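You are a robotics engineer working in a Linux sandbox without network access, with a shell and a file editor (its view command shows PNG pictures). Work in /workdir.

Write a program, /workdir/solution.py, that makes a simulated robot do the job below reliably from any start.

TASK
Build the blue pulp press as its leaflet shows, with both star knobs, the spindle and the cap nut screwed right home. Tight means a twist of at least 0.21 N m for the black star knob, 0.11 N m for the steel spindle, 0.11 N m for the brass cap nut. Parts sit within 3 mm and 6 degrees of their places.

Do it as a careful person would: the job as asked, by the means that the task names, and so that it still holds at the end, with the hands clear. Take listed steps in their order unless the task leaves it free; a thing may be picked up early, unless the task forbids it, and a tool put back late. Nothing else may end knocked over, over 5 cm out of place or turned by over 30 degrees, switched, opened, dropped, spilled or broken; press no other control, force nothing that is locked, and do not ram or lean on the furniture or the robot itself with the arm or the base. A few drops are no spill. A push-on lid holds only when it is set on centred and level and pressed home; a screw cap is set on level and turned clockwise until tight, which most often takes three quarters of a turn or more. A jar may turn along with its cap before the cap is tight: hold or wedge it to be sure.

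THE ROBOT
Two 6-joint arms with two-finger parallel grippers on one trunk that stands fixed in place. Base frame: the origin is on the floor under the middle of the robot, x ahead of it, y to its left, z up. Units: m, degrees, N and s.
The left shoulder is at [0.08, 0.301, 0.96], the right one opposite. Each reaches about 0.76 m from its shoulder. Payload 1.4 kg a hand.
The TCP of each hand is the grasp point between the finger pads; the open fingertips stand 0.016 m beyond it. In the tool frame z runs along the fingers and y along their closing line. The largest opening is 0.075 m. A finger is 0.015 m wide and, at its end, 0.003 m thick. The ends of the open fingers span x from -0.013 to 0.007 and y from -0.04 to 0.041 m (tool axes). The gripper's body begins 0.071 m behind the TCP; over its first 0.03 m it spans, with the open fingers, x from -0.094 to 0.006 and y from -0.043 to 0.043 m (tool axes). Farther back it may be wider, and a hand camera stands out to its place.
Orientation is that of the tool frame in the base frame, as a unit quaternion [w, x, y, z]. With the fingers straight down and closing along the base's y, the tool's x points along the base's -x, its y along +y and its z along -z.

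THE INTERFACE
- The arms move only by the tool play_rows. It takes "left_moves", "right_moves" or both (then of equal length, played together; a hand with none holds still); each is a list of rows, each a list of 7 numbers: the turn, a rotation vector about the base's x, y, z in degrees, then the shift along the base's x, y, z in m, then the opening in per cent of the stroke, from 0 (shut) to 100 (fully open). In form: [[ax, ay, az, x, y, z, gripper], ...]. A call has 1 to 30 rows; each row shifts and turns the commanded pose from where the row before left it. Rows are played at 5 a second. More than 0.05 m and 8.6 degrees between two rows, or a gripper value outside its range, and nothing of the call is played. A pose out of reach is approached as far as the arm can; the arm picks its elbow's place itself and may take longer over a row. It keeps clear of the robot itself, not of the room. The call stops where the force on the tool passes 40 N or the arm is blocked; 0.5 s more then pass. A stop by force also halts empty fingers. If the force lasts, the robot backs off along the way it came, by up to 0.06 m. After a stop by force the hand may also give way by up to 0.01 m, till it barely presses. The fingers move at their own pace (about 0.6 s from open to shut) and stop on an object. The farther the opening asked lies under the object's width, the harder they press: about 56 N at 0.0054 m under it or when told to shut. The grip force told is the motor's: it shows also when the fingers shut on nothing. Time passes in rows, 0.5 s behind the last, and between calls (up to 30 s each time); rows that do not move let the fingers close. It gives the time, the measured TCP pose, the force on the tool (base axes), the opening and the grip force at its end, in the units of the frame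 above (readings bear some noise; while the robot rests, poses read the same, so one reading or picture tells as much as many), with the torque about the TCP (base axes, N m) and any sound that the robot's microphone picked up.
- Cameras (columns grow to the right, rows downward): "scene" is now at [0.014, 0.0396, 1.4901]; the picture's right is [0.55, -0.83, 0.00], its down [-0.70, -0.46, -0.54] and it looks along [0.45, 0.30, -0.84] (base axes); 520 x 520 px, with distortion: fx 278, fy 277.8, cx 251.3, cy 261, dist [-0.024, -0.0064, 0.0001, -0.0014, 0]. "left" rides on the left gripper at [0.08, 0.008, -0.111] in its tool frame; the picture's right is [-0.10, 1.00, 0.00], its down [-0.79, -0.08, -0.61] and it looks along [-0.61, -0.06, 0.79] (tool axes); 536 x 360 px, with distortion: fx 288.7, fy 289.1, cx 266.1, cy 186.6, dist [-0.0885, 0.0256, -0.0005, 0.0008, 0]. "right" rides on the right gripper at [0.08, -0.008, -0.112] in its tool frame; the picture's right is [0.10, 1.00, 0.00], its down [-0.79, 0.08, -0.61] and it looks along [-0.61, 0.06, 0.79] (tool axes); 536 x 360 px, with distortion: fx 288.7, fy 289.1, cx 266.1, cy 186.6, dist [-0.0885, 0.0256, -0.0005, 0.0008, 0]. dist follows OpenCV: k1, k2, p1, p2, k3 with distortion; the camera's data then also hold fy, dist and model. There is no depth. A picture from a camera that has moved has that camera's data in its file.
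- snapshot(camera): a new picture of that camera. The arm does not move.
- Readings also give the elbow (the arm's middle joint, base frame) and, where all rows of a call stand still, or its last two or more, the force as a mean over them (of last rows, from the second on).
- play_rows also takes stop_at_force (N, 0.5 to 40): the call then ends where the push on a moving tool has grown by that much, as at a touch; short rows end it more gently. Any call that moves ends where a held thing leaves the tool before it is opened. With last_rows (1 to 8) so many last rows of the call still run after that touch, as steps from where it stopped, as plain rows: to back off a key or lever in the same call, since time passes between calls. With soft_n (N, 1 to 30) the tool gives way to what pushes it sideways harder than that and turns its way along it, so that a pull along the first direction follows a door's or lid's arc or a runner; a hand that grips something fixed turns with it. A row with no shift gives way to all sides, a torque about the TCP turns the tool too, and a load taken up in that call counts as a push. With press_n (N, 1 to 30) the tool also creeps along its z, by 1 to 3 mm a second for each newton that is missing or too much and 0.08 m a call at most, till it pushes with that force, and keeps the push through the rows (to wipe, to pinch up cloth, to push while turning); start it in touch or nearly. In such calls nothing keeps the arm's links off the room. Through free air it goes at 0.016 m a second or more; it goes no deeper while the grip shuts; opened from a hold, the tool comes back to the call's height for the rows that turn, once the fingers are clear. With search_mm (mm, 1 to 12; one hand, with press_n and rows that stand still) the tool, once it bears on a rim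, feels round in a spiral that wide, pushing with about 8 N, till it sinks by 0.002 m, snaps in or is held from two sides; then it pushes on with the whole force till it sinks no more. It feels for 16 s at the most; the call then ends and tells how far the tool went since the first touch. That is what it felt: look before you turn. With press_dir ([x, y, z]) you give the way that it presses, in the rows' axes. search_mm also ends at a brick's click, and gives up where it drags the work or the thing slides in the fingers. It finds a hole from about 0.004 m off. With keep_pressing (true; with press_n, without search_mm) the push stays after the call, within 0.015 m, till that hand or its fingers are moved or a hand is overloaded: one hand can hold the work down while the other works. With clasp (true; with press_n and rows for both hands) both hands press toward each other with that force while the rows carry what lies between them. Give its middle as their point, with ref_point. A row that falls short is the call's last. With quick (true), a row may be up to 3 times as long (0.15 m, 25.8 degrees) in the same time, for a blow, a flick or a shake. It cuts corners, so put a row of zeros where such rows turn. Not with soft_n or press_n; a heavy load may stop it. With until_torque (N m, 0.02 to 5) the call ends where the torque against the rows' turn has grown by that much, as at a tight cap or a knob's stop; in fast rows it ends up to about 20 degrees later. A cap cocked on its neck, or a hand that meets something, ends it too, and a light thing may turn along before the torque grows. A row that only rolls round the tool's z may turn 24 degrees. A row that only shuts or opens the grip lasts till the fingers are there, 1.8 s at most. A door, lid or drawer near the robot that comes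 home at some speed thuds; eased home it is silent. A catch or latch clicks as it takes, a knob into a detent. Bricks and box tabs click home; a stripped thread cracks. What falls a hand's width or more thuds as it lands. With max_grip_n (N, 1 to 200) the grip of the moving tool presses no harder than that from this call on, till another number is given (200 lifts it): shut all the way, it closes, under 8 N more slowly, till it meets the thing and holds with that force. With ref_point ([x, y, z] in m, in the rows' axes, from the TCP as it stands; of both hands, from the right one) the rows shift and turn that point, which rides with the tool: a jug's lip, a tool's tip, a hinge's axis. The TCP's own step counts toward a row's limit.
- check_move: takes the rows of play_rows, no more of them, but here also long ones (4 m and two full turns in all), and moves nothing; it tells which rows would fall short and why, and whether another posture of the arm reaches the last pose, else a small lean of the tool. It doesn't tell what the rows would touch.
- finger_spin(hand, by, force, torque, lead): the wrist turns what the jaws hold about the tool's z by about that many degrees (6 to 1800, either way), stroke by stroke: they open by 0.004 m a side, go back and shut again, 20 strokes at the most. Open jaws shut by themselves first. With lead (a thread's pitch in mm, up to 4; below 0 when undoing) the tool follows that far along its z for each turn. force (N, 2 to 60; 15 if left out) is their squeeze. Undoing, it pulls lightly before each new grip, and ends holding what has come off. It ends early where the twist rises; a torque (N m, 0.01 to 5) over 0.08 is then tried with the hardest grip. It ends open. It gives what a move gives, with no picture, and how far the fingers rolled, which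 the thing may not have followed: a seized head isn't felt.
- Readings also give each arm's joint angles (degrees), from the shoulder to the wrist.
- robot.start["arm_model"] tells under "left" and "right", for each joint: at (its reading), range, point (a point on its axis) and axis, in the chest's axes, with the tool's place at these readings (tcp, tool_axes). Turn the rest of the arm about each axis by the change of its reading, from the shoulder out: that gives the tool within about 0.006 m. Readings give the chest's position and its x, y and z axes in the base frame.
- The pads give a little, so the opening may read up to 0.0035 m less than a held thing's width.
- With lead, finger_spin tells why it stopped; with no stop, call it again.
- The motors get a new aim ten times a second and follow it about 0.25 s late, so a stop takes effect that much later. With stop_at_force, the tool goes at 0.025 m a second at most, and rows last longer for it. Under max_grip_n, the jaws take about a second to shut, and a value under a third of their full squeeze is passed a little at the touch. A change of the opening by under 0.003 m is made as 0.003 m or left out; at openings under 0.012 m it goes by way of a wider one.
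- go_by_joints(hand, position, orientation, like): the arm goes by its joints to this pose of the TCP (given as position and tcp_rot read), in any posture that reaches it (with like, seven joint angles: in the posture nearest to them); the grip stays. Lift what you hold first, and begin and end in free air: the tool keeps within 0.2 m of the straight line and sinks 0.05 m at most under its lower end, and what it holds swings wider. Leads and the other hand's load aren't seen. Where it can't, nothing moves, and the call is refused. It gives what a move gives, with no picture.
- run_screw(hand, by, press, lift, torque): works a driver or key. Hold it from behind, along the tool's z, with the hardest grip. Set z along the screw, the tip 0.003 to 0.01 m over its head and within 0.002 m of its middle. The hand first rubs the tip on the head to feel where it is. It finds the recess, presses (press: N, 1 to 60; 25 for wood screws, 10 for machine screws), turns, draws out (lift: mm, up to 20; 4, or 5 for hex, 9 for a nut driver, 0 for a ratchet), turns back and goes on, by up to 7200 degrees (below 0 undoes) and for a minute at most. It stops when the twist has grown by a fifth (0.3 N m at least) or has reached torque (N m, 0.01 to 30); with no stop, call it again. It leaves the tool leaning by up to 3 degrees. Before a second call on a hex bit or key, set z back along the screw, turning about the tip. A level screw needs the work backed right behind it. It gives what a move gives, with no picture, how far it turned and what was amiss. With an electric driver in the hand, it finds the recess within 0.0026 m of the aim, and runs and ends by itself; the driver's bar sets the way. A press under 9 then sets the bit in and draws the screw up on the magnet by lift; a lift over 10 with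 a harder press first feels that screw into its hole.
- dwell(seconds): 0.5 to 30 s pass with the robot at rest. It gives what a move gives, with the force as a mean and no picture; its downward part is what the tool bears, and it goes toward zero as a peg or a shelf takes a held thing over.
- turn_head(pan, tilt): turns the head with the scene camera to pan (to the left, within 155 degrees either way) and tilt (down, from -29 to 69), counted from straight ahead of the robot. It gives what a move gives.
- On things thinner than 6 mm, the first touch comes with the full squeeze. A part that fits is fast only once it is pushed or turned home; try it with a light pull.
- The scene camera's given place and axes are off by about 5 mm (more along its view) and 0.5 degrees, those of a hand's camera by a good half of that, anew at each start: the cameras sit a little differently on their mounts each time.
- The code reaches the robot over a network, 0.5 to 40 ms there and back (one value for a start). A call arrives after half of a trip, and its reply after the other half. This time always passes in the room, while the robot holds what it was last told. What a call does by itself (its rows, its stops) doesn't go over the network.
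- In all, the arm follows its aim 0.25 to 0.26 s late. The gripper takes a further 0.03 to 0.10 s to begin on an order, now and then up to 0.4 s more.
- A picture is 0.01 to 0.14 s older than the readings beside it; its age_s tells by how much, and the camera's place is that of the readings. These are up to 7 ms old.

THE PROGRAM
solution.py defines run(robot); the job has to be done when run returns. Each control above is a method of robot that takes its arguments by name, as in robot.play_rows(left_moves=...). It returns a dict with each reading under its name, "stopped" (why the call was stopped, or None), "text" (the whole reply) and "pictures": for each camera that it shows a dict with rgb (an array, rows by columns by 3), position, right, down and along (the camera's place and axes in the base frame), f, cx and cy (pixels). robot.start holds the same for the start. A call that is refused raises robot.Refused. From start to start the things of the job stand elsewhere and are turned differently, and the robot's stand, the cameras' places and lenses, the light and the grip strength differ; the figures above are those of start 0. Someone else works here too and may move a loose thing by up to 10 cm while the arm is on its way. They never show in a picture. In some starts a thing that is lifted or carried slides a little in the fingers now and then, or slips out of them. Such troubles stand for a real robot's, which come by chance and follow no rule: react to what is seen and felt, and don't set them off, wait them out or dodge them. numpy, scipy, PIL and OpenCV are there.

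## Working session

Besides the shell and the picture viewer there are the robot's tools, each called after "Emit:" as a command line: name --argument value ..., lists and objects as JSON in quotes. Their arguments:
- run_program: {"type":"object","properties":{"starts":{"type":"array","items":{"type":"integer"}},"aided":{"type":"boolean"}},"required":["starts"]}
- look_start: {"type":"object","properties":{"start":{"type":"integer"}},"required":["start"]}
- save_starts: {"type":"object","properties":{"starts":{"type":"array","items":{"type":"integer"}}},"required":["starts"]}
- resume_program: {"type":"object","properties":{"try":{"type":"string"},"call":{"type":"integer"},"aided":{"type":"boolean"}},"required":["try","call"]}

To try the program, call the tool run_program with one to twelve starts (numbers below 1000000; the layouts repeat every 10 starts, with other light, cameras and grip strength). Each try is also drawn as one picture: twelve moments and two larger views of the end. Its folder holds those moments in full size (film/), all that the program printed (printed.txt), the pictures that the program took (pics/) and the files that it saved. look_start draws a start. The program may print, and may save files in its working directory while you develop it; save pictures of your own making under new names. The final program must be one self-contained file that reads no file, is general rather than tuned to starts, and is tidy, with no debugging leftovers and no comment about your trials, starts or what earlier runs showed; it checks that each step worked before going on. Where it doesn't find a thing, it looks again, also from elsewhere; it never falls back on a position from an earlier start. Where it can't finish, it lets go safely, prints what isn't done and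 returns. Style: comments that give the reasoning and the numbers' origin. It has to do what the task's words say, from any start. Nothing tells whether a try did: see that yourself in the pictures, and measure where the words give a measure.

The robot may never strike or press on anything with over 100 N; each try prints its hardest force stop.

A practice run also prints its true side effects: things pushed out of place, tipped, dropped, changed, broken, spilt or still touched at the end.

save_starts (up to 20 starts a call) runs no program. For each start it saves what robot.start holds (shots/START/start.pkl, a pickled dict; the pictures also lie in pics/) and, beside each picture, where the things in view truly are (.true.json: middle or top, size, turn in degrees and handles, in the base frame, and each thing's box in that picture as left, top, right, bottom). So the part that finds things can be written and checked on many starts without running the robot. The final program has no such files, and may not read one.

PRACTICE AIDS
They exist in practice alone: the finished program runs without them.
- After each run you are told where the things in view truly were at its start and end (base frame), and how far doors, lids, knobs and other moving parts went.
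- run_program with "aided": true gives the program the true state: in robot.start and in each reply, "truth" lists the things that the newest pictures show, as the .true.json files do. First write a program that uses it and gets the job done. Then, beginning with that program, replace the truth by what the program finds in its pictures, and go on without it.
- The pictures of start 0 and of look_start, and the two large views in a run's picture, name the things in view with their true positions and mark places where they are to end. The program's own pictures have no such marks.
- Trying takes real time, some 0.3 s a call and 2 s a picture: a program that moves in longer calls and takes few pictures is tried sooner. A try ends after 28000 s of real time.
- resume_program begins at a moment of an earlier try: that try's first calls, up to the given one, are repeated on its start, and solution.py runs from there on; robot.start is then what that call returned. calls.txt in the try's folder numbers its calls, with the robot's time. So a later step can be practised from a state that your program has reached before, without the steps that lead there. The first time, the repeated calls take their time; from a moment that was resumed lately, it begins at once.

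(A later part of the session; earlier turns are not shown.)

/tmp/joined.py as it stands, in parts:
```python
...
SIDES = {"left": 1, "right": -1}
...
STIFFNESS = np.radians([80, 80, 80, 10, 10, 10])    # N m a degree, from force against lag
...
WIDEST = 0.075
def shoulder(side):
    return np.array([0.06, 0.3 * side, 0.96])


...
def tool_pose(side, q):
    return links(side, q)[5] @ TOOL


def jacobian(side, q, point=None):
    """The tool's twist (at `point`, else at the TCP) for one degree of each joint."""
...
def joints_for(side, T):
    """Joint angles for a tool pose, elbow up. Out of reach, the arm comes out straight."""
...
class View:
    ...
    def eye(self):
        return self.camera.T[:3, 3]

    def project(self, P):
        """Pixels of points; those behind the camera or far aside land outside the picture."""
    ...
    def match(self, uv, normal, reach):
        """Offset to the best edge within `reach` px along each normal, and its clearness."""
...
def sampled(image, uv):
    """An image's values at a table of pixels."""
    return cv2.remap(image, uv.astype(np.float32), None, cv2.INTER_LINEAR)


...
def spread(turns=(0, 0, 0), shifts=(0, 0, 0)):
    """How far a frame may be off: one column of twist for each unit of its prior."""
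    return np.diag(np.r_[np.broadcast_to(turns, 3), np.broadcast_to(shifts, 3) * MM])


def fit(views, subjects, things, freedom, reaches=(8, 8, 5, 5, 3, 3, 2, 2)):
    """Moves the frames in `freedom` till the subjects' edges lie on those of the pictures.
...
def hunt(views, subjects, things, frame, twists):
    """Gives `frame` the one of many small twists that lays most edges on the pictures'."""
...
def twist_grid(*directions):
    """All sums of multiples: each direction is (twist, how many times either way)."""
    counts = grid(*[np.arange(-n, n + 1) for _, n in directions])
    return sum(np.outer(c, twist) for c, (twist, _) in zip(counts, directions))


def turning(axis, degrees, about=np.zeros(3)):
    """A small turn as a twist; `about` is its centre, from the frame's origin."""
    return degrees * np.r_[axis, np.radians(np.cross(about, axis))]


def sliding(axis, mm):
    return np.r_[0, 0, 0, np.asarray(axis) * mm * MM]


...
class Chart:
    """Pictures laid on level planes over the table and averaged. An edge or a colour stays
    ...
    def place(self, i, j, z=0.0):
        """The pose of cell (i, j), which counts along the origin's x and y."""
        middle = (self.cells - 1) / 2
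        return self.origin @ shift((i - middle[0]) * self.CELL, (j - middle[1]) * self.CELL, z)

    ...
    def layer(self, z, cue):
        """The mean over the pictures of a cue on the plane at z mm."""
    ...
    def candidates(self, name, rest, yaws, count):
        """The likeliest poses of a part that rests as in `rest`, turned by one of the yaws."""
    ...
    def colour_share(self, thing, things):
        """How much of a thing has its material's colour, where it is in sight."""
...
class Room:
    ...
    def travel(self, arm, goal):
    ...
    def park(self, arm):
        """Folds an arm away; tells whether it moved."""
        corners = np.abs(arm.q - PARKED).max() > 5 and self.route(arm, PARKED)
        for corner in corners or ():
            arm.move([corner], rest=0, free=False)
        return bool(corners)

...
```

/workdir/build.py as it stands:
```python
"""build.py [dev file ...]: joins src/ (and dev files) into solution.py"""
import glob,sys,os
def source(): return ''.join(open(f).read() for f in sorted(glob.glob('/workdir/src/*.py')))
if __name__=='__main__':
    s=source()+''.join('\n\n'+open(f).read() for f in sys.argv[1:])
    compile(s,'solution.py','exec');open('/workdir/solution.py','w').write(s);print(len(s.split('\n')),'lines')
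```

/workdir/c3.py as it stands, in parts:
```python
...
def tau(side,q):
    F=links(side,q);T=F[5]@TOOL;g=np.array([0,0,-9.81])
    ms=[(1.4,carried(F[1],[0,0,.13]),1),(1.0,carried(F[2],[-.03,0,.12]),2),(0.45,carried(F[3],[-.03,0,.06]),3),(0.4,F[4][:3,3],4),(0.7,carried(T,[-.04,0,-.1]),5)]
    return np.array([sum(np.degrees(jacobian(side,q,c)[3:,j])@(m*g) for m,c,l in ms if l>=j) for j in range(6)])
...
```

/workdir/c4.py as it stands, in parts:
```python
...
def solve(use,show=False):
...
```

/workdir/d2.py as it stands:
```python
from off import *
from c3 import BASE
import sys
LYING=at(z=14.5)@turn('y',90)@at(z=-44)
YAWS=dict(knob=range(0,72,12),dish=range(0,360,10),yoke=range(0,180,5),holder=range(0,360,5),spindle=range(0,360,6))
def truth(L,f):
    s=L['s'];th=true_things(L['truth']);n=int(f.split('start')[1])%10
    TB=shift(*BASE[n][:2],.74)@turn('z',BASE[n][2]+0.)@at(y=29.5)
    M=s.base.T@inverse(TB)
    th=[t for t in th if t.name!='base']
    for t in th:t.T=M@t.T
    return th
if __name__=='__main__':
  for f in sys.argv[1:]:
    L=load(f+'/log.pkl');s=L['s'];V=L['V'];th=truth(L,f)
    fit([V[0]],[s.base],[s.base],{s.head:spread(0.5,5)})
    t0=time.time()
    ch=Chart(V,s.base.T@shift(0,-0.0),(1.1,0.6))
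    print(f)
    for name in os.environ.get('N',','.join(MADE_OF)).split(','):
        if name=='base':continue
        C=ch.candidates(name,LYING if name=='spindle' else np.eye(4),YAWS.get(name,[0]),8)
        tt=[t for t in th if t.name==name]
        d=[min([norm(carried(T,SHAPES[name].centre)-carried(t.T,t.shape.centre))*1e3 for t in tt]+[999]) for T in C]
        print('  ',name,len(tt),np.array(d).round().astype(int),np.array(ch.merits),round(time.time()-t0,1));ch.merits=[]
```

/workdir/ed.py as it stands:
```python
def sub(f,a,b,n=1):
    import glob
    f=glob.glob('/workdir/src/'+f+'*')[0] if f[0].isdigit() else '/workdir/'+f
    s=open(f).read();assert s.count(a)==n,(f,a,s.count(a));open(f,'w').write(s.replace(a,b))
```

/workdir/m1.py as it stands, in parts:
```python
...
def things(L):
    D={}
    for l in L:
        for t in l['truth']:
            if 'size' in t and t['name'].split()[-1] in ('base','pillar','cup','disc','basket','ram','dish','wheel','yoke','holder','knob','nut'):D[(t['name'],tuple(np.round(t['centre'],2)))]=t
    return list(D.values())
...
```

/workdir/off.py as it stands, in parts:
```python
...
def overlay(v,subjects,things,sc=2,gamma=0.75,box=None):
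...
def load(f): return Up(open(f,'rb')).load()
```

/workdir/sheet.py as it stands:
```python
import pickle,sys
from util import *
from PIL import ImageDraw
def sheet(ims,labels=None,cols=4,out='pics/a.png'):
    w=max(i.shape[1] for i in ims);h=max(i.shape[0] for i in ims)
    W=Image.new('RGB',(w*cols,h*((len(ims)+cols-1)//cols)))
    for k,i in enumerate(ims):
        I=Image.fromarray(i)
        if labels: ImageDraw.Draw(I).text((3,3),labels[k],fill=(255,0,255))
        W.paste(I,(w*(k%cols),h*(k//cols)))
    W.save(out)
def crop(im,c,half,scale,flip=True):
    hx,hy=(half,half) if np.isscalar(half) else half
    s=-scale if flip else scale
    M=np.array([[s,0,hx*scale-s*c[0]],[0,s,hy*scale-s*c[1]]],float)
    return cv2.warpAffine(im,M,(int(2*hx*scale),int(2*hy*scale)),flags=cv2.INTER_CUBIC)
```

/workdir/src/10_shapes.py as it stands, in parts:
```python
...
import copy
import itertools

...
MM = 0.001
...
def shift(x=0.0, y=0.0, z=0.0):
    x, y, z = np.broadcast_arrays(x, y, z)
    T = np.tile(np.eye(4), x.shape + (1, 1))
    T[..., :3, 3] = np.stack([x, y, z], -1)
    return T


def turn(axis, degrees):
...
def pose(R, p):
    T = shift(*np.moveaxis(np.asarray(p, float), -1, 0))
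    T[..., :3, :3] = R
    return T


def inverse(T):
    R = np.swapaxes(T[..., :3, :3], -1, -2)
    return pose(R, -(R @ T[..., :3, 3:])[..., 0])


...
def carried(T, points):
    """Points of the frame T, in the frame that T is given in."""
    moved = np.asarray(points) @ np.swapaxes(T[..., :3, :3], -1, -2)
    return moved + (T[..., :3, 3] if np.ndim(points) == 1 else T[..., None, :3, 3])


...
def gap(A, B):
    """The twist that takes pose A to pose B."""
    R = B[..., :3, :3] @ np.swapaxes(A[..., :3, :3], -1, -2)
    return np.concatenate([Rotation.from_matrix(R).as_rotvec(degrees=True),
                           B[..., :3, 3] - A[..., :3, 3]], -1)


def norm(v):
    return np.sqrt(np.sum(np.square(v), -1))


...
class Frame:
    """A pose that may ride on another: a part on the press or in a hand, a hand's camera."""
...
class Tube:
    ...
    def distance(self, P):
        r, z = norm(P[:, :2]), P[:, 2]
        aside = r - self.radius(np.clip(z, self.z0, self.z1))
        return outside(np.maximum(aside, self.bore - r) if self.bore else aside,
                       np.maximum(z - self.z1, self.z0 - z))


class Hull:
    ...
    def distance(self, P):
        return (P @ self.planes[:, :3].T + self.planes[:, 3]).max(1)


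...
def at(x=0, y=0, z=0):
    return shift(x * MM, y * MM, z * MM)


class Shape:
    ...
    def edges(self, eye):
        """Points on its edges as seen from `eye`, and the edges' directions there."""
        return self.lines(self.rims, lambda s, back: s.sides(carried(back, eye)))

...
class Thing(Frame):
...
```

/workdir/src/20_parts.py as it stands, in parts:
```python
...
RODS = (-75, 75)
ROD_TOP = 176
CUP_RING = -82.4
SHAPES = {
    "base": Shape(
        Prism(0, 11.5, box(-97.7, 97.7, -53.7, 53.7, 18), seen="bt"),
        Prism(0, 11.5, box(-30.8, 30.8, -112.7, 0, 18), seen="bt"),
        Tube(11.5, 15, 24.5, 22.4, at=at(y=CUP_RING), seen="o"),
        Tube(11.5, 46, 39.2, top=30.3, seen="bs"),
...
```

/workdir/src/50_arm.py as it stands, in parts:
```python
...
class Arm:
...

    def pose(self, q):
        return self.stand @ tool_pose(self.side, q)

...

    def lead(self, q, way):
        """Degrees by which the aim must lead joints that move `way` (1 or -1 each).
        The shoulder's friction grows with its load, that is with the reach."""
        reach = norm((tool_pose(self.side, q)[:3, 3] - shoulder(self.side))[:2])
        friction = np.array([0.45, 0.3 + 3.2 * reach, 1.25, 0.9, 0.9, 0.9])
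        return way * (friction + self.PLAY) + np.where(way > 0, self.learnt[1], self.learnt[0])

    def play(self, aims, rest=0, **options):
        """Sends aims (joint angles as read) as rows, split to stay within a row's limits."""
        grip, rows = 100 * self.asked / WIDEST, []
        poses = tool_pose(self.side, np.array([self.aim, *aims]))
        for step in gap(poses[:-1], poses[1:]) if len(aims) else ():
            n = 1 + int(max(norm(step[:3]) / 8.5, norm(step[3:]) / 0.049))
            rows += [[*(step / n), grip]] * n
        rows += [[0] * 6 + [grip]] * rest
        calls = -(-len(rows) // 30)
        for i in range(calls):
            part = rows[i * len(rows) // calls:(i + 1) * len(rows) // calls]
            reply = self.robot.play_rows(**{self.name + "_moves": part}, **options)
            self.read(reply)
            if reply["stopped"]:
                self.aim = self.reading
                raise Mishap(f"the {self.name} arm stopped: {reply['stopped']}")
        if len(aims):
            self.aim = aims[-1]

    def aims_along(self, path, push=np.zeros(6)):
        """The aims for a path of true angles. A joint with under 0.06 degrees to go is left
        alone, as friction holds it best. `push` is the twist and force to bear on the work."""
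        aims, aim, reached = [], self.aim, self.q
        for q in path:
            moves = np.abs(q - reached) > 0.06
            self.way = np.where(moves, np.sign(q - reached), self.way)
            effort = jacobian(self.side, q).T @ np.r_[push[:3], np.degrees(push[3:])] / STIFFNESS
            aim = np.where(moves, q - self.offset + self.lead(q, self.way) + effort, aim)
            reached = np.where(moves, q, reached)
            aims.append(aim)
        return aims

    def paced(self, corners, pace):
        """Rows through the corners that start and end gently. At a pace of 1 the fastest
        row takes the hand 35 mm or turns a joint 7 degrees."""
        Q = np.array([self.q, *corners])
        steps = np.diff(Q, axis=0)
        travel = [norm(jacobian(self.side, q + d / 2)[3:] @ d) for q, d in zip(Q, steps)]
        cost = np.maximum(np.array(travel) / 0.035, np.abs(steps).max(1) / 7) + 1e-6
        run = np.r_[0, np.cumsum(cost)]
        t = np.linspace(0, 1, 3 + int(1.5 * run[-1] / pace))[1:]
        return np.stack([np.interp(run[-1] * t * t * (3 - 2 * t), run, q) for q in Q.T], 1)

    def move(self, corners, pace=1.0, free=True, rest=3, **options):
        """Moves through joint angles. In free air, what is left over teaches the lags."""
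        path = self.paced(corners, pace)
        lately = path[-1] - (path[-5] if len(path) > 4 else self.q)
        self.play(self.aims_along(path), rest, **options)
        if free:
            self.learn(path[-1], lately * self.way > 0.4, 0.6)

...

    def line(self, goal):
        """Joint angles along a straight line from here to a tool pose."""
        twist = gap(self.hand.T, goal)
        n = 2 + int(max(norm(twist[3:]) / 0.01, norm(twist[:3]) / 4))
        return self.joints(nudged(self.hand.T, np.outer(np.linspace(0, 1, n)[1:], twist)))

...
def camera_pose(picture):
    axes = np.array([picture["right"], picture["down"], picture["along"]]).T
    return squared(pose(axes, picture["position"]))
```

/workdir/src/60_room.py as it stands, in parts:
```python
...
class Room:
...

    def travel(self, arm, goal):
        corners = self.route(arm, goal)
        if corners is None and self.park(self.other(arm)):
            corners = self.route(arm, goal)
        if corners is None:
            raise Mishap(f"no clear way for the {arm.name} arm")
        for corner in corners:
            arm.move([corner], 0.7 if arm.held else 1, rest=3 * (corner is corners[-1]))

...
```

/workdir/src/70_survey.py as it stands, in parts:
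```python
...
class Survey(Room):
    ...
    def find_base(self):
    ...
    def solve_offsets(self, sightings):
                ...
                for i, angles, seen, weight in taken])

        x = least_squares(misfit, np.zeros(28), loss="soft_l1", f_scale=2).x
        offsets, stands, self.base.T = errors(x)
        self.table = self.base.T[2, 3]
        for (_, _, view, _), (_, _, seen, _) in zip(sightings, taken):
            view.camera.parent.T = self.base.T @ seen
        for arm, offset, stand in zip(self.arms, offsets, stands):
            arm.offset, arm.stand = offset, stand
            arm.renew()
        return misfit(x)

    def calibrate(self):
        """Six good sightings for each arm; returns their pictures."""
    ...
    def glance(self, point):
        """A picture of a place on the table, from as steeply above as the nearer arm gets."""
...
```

```bash
cd /workdir; cat > d8.py <<'E'
from off import *
from c3 import tau
M=[]
for f in sorted(glob.glob('runs/01[01]_start*/log.pkl')):
    M+=[dict(m,f=f) for m in load(f)['moves'] if m['rest']==3]
print(len(M))
T=np.array([tau(SIDES[m['arm']],m['read']) for m in M]);lag=np.array([m['aim']-m['read'] for m in M]);W=np.array([m['way'] for m in M]);D=np.array([m['goal']-m['q0'] for m in M])
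for j in range(6):
  for lo,hi in((1.5,8),(8,200)):
    k=(abs(D[:,j])>lo)&(abs(D[:,j])<hi)
    A=np.c_[W[k,j],W[k,j]*abs(T[k,j]),np.ones(k.sum()),T[k,j]]
    x=np.linalg.solve(A.T@A+1e-3*np.eye(4),A.T@lag[k,j]);print(j,lo,k.sum(),x,'rms %.2f'%(lag[k,j]-A@x).std(),'tau',np.percentile(T[k,j],[5,50,95]))
E
python3 d8.py
```

```text
208
0 1.5 21 [0.34 0.   0.23 0.  ] rms 0.84 tau [0. 0. 0.]
0 8 176 [0.45 0.   0.07 0.  ] rms 0.55 tau [0. 0. 0.]
1 1.5 30 [ 0.1   0.14 -0.17  0.01] rms 0.20 tau [ 2.04  8.87 11.41]
1 8 171 [ 0.13  0.15 -0.18 -0.02] rms 0.33 tau [ 1.46  8.28 11.35]
2 1.5 26 [-0.81  0.28 -1.02  0.15] rms 0.48 tau [4.92 5.37 5.95]
2 8 176 [-0.26  0.24 -0.13 -0.  ] rms 0.49 tau [4.97 5.36 6.05]
3 1.5 66 [ 0.59  0.06 -0.06  0.05] rms 0.43 tau [-0.1   0.33  0.84]
3 8 128 [ 0.56  0.39 -0.01 -0.06] rms 0.37 tau [0.08 0.55 1.11]
4 1.5 34 [ 0.69  1.28  0.04 -0.49] rms 0.17 tau [-0.13 -0.02  0.14]
4 8 167 [ 0.79  0.72  0.03 -0.64] rms 0.36 tau [-0.24  0.01  0.28]
5 1.5 8 [ 1.04 -1.94  0.34 17.78] rms 1.15 tau [-0.01 -0.    0.  ]
5 8 197 [ 0.81 -4.37  0.1   5.1 ] rms 0.72 tau [-0.01 -0.    0.01]
```

```bash
cd /workdir
cat > e.py <<'E'
from ed import sub
# ---- arm
s=open('src/50_arm.py').read()
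a=s.index('    PLAY = ');b=s.index('    def pose(self')
s=s[:a]+'''    PLAY = np.array([0.18, 0.06, 0, 0.03, 0.09, 0.07])      # a link trails its motor by this
    SCATTER = np.array([0.04, 0.1, 0.1, 0.35, 0.25, 0.2])   # of a joint's smallest moves

    def __init__(self, robot, name):
        self.robot, self.name, self.side = robot, name, SIDES[name]
        self.offset, self.held = np.zeros(6), None
        self.stand = self.usual_stand = np.eye(4)
        self.learnt = np.zeros((2, 6))      # lag beyond the usual, going down and going up
        self.way, self.reading, self.trail = np.ones(6), 0, 0
        self.read(robot.start)
        self.aim, self.asked = self.reading, WIDEST
        self.mount = inverse(self.hand.T) @ camera_pose(robot.start["pictures"][name])

    def read(self, reply):
        w, x, y, z = reply[self.name + "_tcp_rot"]
        T = pose(Rotation.from_quat([x, y, z, w]).as_matrix(), reply[self.name + "_position"])
        before, self.reading = self.reading, joints_for(self.side, T)
        self.trail = np.clip(self.trail + self.reading - before, -self.PLAY, self.PLAY)
        self.opening = max(reply[self.name + "_grip_width"], 0)
        self.renew()

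    def renew(self):
        """A new frame for the hand, so that earlier pictures keep theirs."""
        self.q = self.reading + self.offset - self.trail
        self.hand = Frame(self.pose(self.q))
        if self.held:
            self.held.parent = self.hand

    def believe(self):
        """Keeps, for the moves near here, what a picture has shown of the hand's pose."""
        self.stand = self.hand.T @ inverse(tool_pose(self.side, self.q))

'''+s[b:]
a=s.index('    def lead(self');b=s.index('    def play(self')
s=s[:a]+'''    def lead(self, q, way, push=np.zeros(6)):
        """Degrees by which the aim must lead joints that move `way` (1, -1, or 0 to rest in
        the middle of their friction). The shoulder's friction grows with the reach. `push`
        is a twist and a force to bear on the work, besides the weight of what is held."""
        T = self.pose(q)
        reach = norm((T[:3, 3] - shoulder(self.side))[:2])
        friction = np.array([0.45, 0.3 + 2.4 * reach, 1.0, 0.8, 0.85, 0.8])
        if self.held:
            weight = np.array([0, 0, PARTS[self.held.name].weight])
            lever = carried(T @ self.held.local, self.held.shape.centre) - T[:3, 3]
            push = push + np.r_[np.cross(lever, weight), weight]
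        effort = jacobian(self.side, q).T @ np.r_[push[:3], np.degrees(push[3:])] / STIFFNESS
        learnt = self.learnt.mean(0) + way * (self.learnt[1] - self.learnt[0]) / 2
        return way * (friction + self.PLAY) + learnt + effort

'''+s[b:]
a=s.index('    def aims_along(self');b=s.index('    def paced(self')
s=s[:a]+'''    def aims_along(self, path, push=np.zeros(6)):
        """The aims for a path of true angles. Friction holds a joint best that has under 0.1
        degrees to go in all, if its aim leaves it in peace."""
        aims, reached, way = [], self.q, np.zeros(6)
        for q in path:
            moves = np.abs(q - reached) > np.where((q - reached) * way > 0, 0, 0.1)
            way = np.where(moves, np.sign(q - reached), way)
            reached = np.where(moves, q, reached)
            aims.append(np.where(way, reached - self.offset, self.reading)
                        + self.lead(q, way, push))
        self.way = way
        return aims

'''+s[b:]
a=s.index('    def move(self');b=s.index('    def line(self')
s=s[:a]+'''    def move(self, corners, pace=1.0, free=True, rest=3, push=np.zeros(6)):
        """Moves through joint angles. In free air, what is left over teaches the lags."""
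        path = self.paced(corners, pace)
        lately = path[-1] - (path[-5] if len(path) > 4 else self.q)
        self.play(self.aims_along(path, push), rest)
        if free:
            self.learn(path[-1], lately * self.way > 0.4, 0.5)

    def learn(self, goal, joints, gain):
        miss = np.clip(goal - self.q, -1, 1) * joints
        self.learnt[(self.way > 0).astype(int), np.arange(6)] += gain * miss
        self.learnt = self.learnt.clip(-1.5, 1.5)

    def trim(self, goal, slack, point=np.zeros(3), tries=12):
        """Nudges the tool's `point` to within `slack` (a twist) of its place at the pose
        `goal`. A joint sticks and then jumps, so only those move whose gain outweighs their
        scatter, and from rest they are first aimed a little short."""
        subsets = np.array(list(itertools.product((False, True), repeat=6)))
        way, short = np.zeros(6), np.zeros(6)
        for tried in range(tries + 1):
            here = self.hand.T @ shift(*point)
            miss = gap(here, goal @ shift(*point)) / slack
            if np.abs(miss).max() < 1 or tried == tries:
                break
            J = jacobian(self.side, self.q, here[:3, 3]) / slack[:, None]
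            moves = np.array([np.linalg.lstsq(J * s, miss, rcond=1e-9)[0] * s for s in subsets])
            cost = norm(moves @ J.T - miss) ** 2 + subsets @ (norm(J.T) * self.SCATTER) ** 2
            step = moves[1 + cost[1:].argmin()]
            going_on, way = np.sign(step) == way, np.sign(step)
            rested = self.reading + self.lead(self.q, 0.75 * way) + 0.7 * step
            creep = self.aim + way * np.maximum(0.8 * np.abs(step), 0.06 + short)
            before = self.q
            self.play([np.where(going_on & (way != 0), creep, rested)], 2)
            short = np.where((self.q - before) * way < 0.05, 0.08, 0)
        self.play([self.reading + self.lead(self.q, np.zeros(6))])
        return np.abs(miss).max()

'''+s[b:]
open('src/50_arm.py','w').write(s)
sub('70',"arm.offset, arm.stand = offset, stand","arm.offset, arm.stand, arm.usual_stand = offset, stand, stand")
sub('60','''    def travel(self, arm, goal):
''','''    def travel(self, arm, goal):
        arm.stand = arm.usual_stand
        arm.renew()
''')
E
python3 e.py; cat >> src/20_parts.py <<'E'


class Part(NamedTuple):
    """How a part is held and where it goes; lengths in mm."""
    pinch: float    # height at which the fingers take it
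    width: float    # its width there
    squeeze: float  # N
    weight: float   # N, from the wrist's sag
    host: str       # the part that guides it to its place
    seats: list     # that place, in the host's frame
    entry: float    # height over the seat at which the host begins to guide it
    turns: int = 0  # how many turned positions look and fit alike; 0 for a round part


PARTS = {
    "cup": Part(24, 45, 12, 0.2, "base", [at(y=CUP_RING, z=11.5)], 3.5),
    "dish": Part(15.5, 6, 40, 0.8, "base", [at(z=52.5)], 7.8, turns=1),
    "disc": Part(12.5, 58, 25, 0.3, "dish", [at(z=4)], 9),
    "basket": Part(48, 68, 25, 0.8, "dish", [at(z=4)], 14),
    "ram": Part(54, 21, 30, 0.3, "basket", [at(z=14)], 46),
    "pillar": Part(60, 20, 30, 0.5, "base", [at(x, z=62) for x in RODS], ROD_TOP - 62),
    "yoke": Part(15, 36, 40, 0.8, "base", [at(z=142)], ROD_TOP - 142, turns=2),
    "knob": Part(15.5, 31, 20, 0.2, "base", [at(x, z=160) for x in RODS], ROD_TOP - 160),
    "spindle": Part(46, 29, 30, 0.8, "yoke", [at(z=-14)], 36),
    "wheel": Part(21, 26, 30, 0.4, "spindle", [at(z=52)], 34),
    "nut": Part(12.5, 24, 20, 0.3, "spindle", [at(z=76)], 10),
}
E
sed -i 's/^import itertools$/import itertools\nfrom typing import NamedTuple/' src/10_shapes.py
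cat >> src/70_survey.py <<'E'

    def find_leaflet(self, views):
        """The board that carries the leaflet leans behind the press. Its drawings would pass
        for parts, and the hands must stay off it."""
        board = Thing("leaflet", SHAPES["leaflet"], self.base.T @ shift(y=0.2))
        known, back = [self.base, board], self.base.T[:3, 1]
        hunt(views, [board], known, board, twist_grid((sliding(back, 3), 30), (turning(UP, 0.7), 25)))
        hunt(views, [board], known, board,
             twist_grid((sliding(board.T[:3, 0], 2), 100), (sliding(back, 2), 2)))
        if fit(views, [board], known, {board: spread((0, 0, 1), (5, 5, 0))}, (4, 3, 2))[0][board] > 0.5:
            self.things.append(board)

    def likeness(self, thing, views):
        """Lays a thing on the pictures that show it best; tells how well it fits them."""
        known = [t for t in self.things if t is not thing] + [thing]
        best = sorted(views, key=lambda v: -v.edges(thing, known)[3].sum())[:5]
        found, in_view, _ = fit(best, [thing], known, {thing: spread((0, 0, 8), (4, 4, 0))},
                                (4, 3, 2, 2))
        return found[thing] * (in_view[thing] > 15)

    def spot(self, name, chart, count=4):
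        """The best match for a part in a chart, with its likeness."""
        rest = LYING if name == "spindle" else np.eye(4)
        matches = [(0, None)]
        for T in chart.candidates(name, rest, YAWS.get(name, [0]), count):
            thing = Thing(name, SHAPES[name], T)
            merit = self.likeness(thing, chart.views) * min(chart.colour_share(thing, self.things) / 0.5, 1)
            if not any(overlap(thing, other) for other in self.things):
                matches.append((merit, thing))
        self.log = [round(m, 2) for m, _ in matches[1:]]
        return max(matches, key=lambda match: match[0])

    def chart(self, views, origin, size):
        return Chart(views, origin, size, [t for t in self.things if t.name != "holder"])

    def find_clutter(self, views):
        """Other things on the table: where all pictures see a colour that no known part has."""
        chart = Chart(views, self.base.T, (1.3, 0.5), self.things)
        solid, points = True, [np.array([[0, 0, 0.0]])]
        for z in range(8, 140, 16):
            solid = solid & (chart.layer(z, "vivid").real > 0.8)
            i, j = np.nonzero(cv2.erode(np.uint8(solid), np.ones((3, 3)))[::2, ::2])
            points += [chart.place(2 * i, 2 * j, (z + more) * MM)[:, :3, 3] for more in (0, 16)]
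        self.clutter = cKDTree(np.concatenate(points))

    def survey(self):
        for arm in self.arms:
            self.park(arm)
        views = [self.find_base()] + self.calibrate()
        fit(views[:1], [self.base], self.things, {self.head: spread(0.5, 5)})
        for x in (-0.25, 0.27):
            views += [self.glance(carried(self.base.T, [x, y, 0])) for y in (-0.1, 0.1)]
            for arm in self.arms:
                self.park(arm)
        self.find_parts(views)
        return views

    def find_parts(self, views):
        self.find_leaflet(views)
        # Each round leaves out what the ones before have found: the faintest parts come last.
        for names in (("yoke", "holder", "ram", "wheel", "knob", "knob", "nut", "dish", "basket", "disc"),
                      ("cup", "pillar", "pillar"), ("spindle",)):
            chart = self.chart(views, self.base.T, (0.9, 0.48))
            for name in names:
                merit, thing = self.spot(name, chart)
                print(name, self.log)
                if thing:
                    self.things.append(thing)
        self.find_clutter(views)
        self.surveyed = True


UP = np.array([0, 0, 1.0])
LYING = at(z=14.5) @ turn("y", 90) @ at(z=-44)      # the spindle, balanced on its collar
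YAWS = dict(knob=range(0, 72, 12), dish=range(0, 360, 10), yoke=range(0, 180, 5),
            holder=range(0, 360, 5), spindle=range(0, 180, 6))


def overlap(a, b):
    inside = b.shape.distance(carried(inverse(b.T) @ a.T, a.shape.skin)) < -1 * MM
    apart = norm(carried(a.T, a.shape.centre) - carried(b.T, b.shape.centre))
    return inside.mean() > 0.1 or (apart < 15 * MM and "holder" not in (a.name, b.name))
E
cat > e.py <<'E'
from ed import sub
sub('45','''                else:
                    value = likeness(''','''                elif cue == "vivid":
                    value = np.float32(norm(sampled(tint, uv)[..., 1:] - [0, 0.05]) > 0.4)
                else:
                    value = likeness(''')
E
python3 e.py; cat > d9.py <<'E'
from d2 import *
import io,contextlib
ims=[]
for f in sys.argv[1:]:
    L=load(f+'/log.pkl');s=L['s'];V=L['V'];th=truth(L,f)
    fit([V[0]],[s.base],[s.base],{s.head:spread(0.5,5)})
    t0=time.time();o=io.StringIO()
    with contextlib.redirect_stdout(o): s.find_parts(V)
    print(f,o.getvalue().replace('\n',' ').replace('np.float64(','').replace(')','').replace('0.','.').replace(',',''),round(time.time()-t0))
    print('   off:',[(t.name,round(d)) for t in th for d in[min([norm(carried(u.T,u.shape.centre)-carried(t.T,t.shape.centre))*1e3 for u in s.things if u.name==t.name]+[999])] if d>5])
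    im=overlay(V[0],s.things,s.things,2);uv=(V[0].project(s.clutter.data)*2).astype(int).clip(0,1039)[::3];im[uv[:,1],uv[:,0]]=(255,0,255);c=(V[0].project(s.base.T[:3,3])*2).astype(int)
    ims.append(cv2.getRectSubPix(im,(640,330),(float(c[0]-30),float(c[1]))))
sheet(ims,None,2)
E
python3 d9.py runs/011_start1[0278] runs/010_start[36]
```

```text
runs/011_start10 yoke [.86 .14 .2 .09] holder [.81 .33 .21 .41] ram [.8 .22 .05 .14] wheel [.78 .13 .15 .1] knob [.74 .69 .19 .17] knob [.69 .19] nut [.83 .38 .35 .17] dish [.57 .21 .12] basket [.62 .1 .17 .1] disc [.84 .22 .38] cup [.64 .31 .16 .19] pillar [.7 .82 .15 .08] pillar [.7 .15 .08] spindle [.26 .08 .2 .09]  30
   off: [('spindle', 11), ('leaflet', 96)]
runs/011_start12 yoke [.73 .3 .2 .13] holder [.86 .34 .35 .42] ram [.87 .24 .31 .2] wheel [.71 .18 .27 .15] knob [.66 .69 .19 .16] knob [.66 .16] nut [.78 .23 .73 .22] dish [.6 .22 .19 .1] basket [.59 .12 .14 .15] disc [.76 .16] cup [.6 .22 .12 .09] pillar [.79 .68 .14 .12] pillar [.68 .14 .12] spindle [.21 .1 .15 .09]  30
   off: [('spindle', 16)]
runs/011_start17 yoke [.78 .28 .26 .05] holder [.84 .32 .34 .18] ram [.71 .23 .24 .19] wheel [.52 .13 .07 .13] knob [.65 .61 .26 .21] knob [.61 .26] nut [.73 .72 .25 .15] dish [.61 .22 .19 .13] basket [.61 .2 .14 .12] disc [.79 .15] cup [.56 .21 .21 .16] pillar [.79 .63 .1 .1] pillar [.63 .1 .1] spindle [.16 .58 .08 .1]  29
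   off: [('leaflet', 96)]
runs/011_start18 yoke [.73 .19 .16 .06] holder [.82 .33 .36 .42] ram [.75 .18 .19 .2] wheel [.63 .19 .2 .17] knob [.63 .61 .13 .24] knob [.61 .24] nut [.86 .29 .86 .84] dish [.59 .21 .11] basket [.62 .2 .16 .22] disc [.79 .18 .22 .25] cup [.62 .21 .07 .2] pillar [.74 .76 .33 .13] pillar [.74 .33 .13] spindle [.25 .08 .22 .14]  29
   off: [('spindle', 17)]
runs/010_start3 yoke [.67 .22 .24 .11] holder [.71 .27 .28 .2] ram [.79 .22 .2 .23] wheel [.55 .14 .11 .1] knob [.51 .5 .17 .45] knob [.5 .45] nut [.66 .54 .24 .31] dish [.63 .2 .18 .18] basket [.66 .26 .16 .1] disc [.88 .29 .15] cup [.75 .1 .19 .12] pillar [.75 .14 .62 .12] pillar [.14 .62 .12] spindle [.12 .1 .19 .43]  29
   off: [('spindle', 8), ('leaflet', 96)]
runs/010_start6 yoke [.69 .24 .16 .21] holder [.65 .31 .38 .22] ram [.64 .18 .05 .26] wheel [.43 .17 .19 .15] knob [.47 .54 .22 .2] knob [.47 .22] nut [.52 .33 .23 .33] dish [.54 .17 .16 .12] basket [.53 .2 .24 .08] disc [.93 .24] cup [.64 .26 .13 .19] pillar [.61 .12 .04 .13] pillar [.11 .04 .13] spindle [.33 .17 .16 .15]  29
   off: [('dish', 27), ('pillar', 241), ('wheel', 7), ('knob', 8), ('spindle', 6), ('leaflet', 96)]
```

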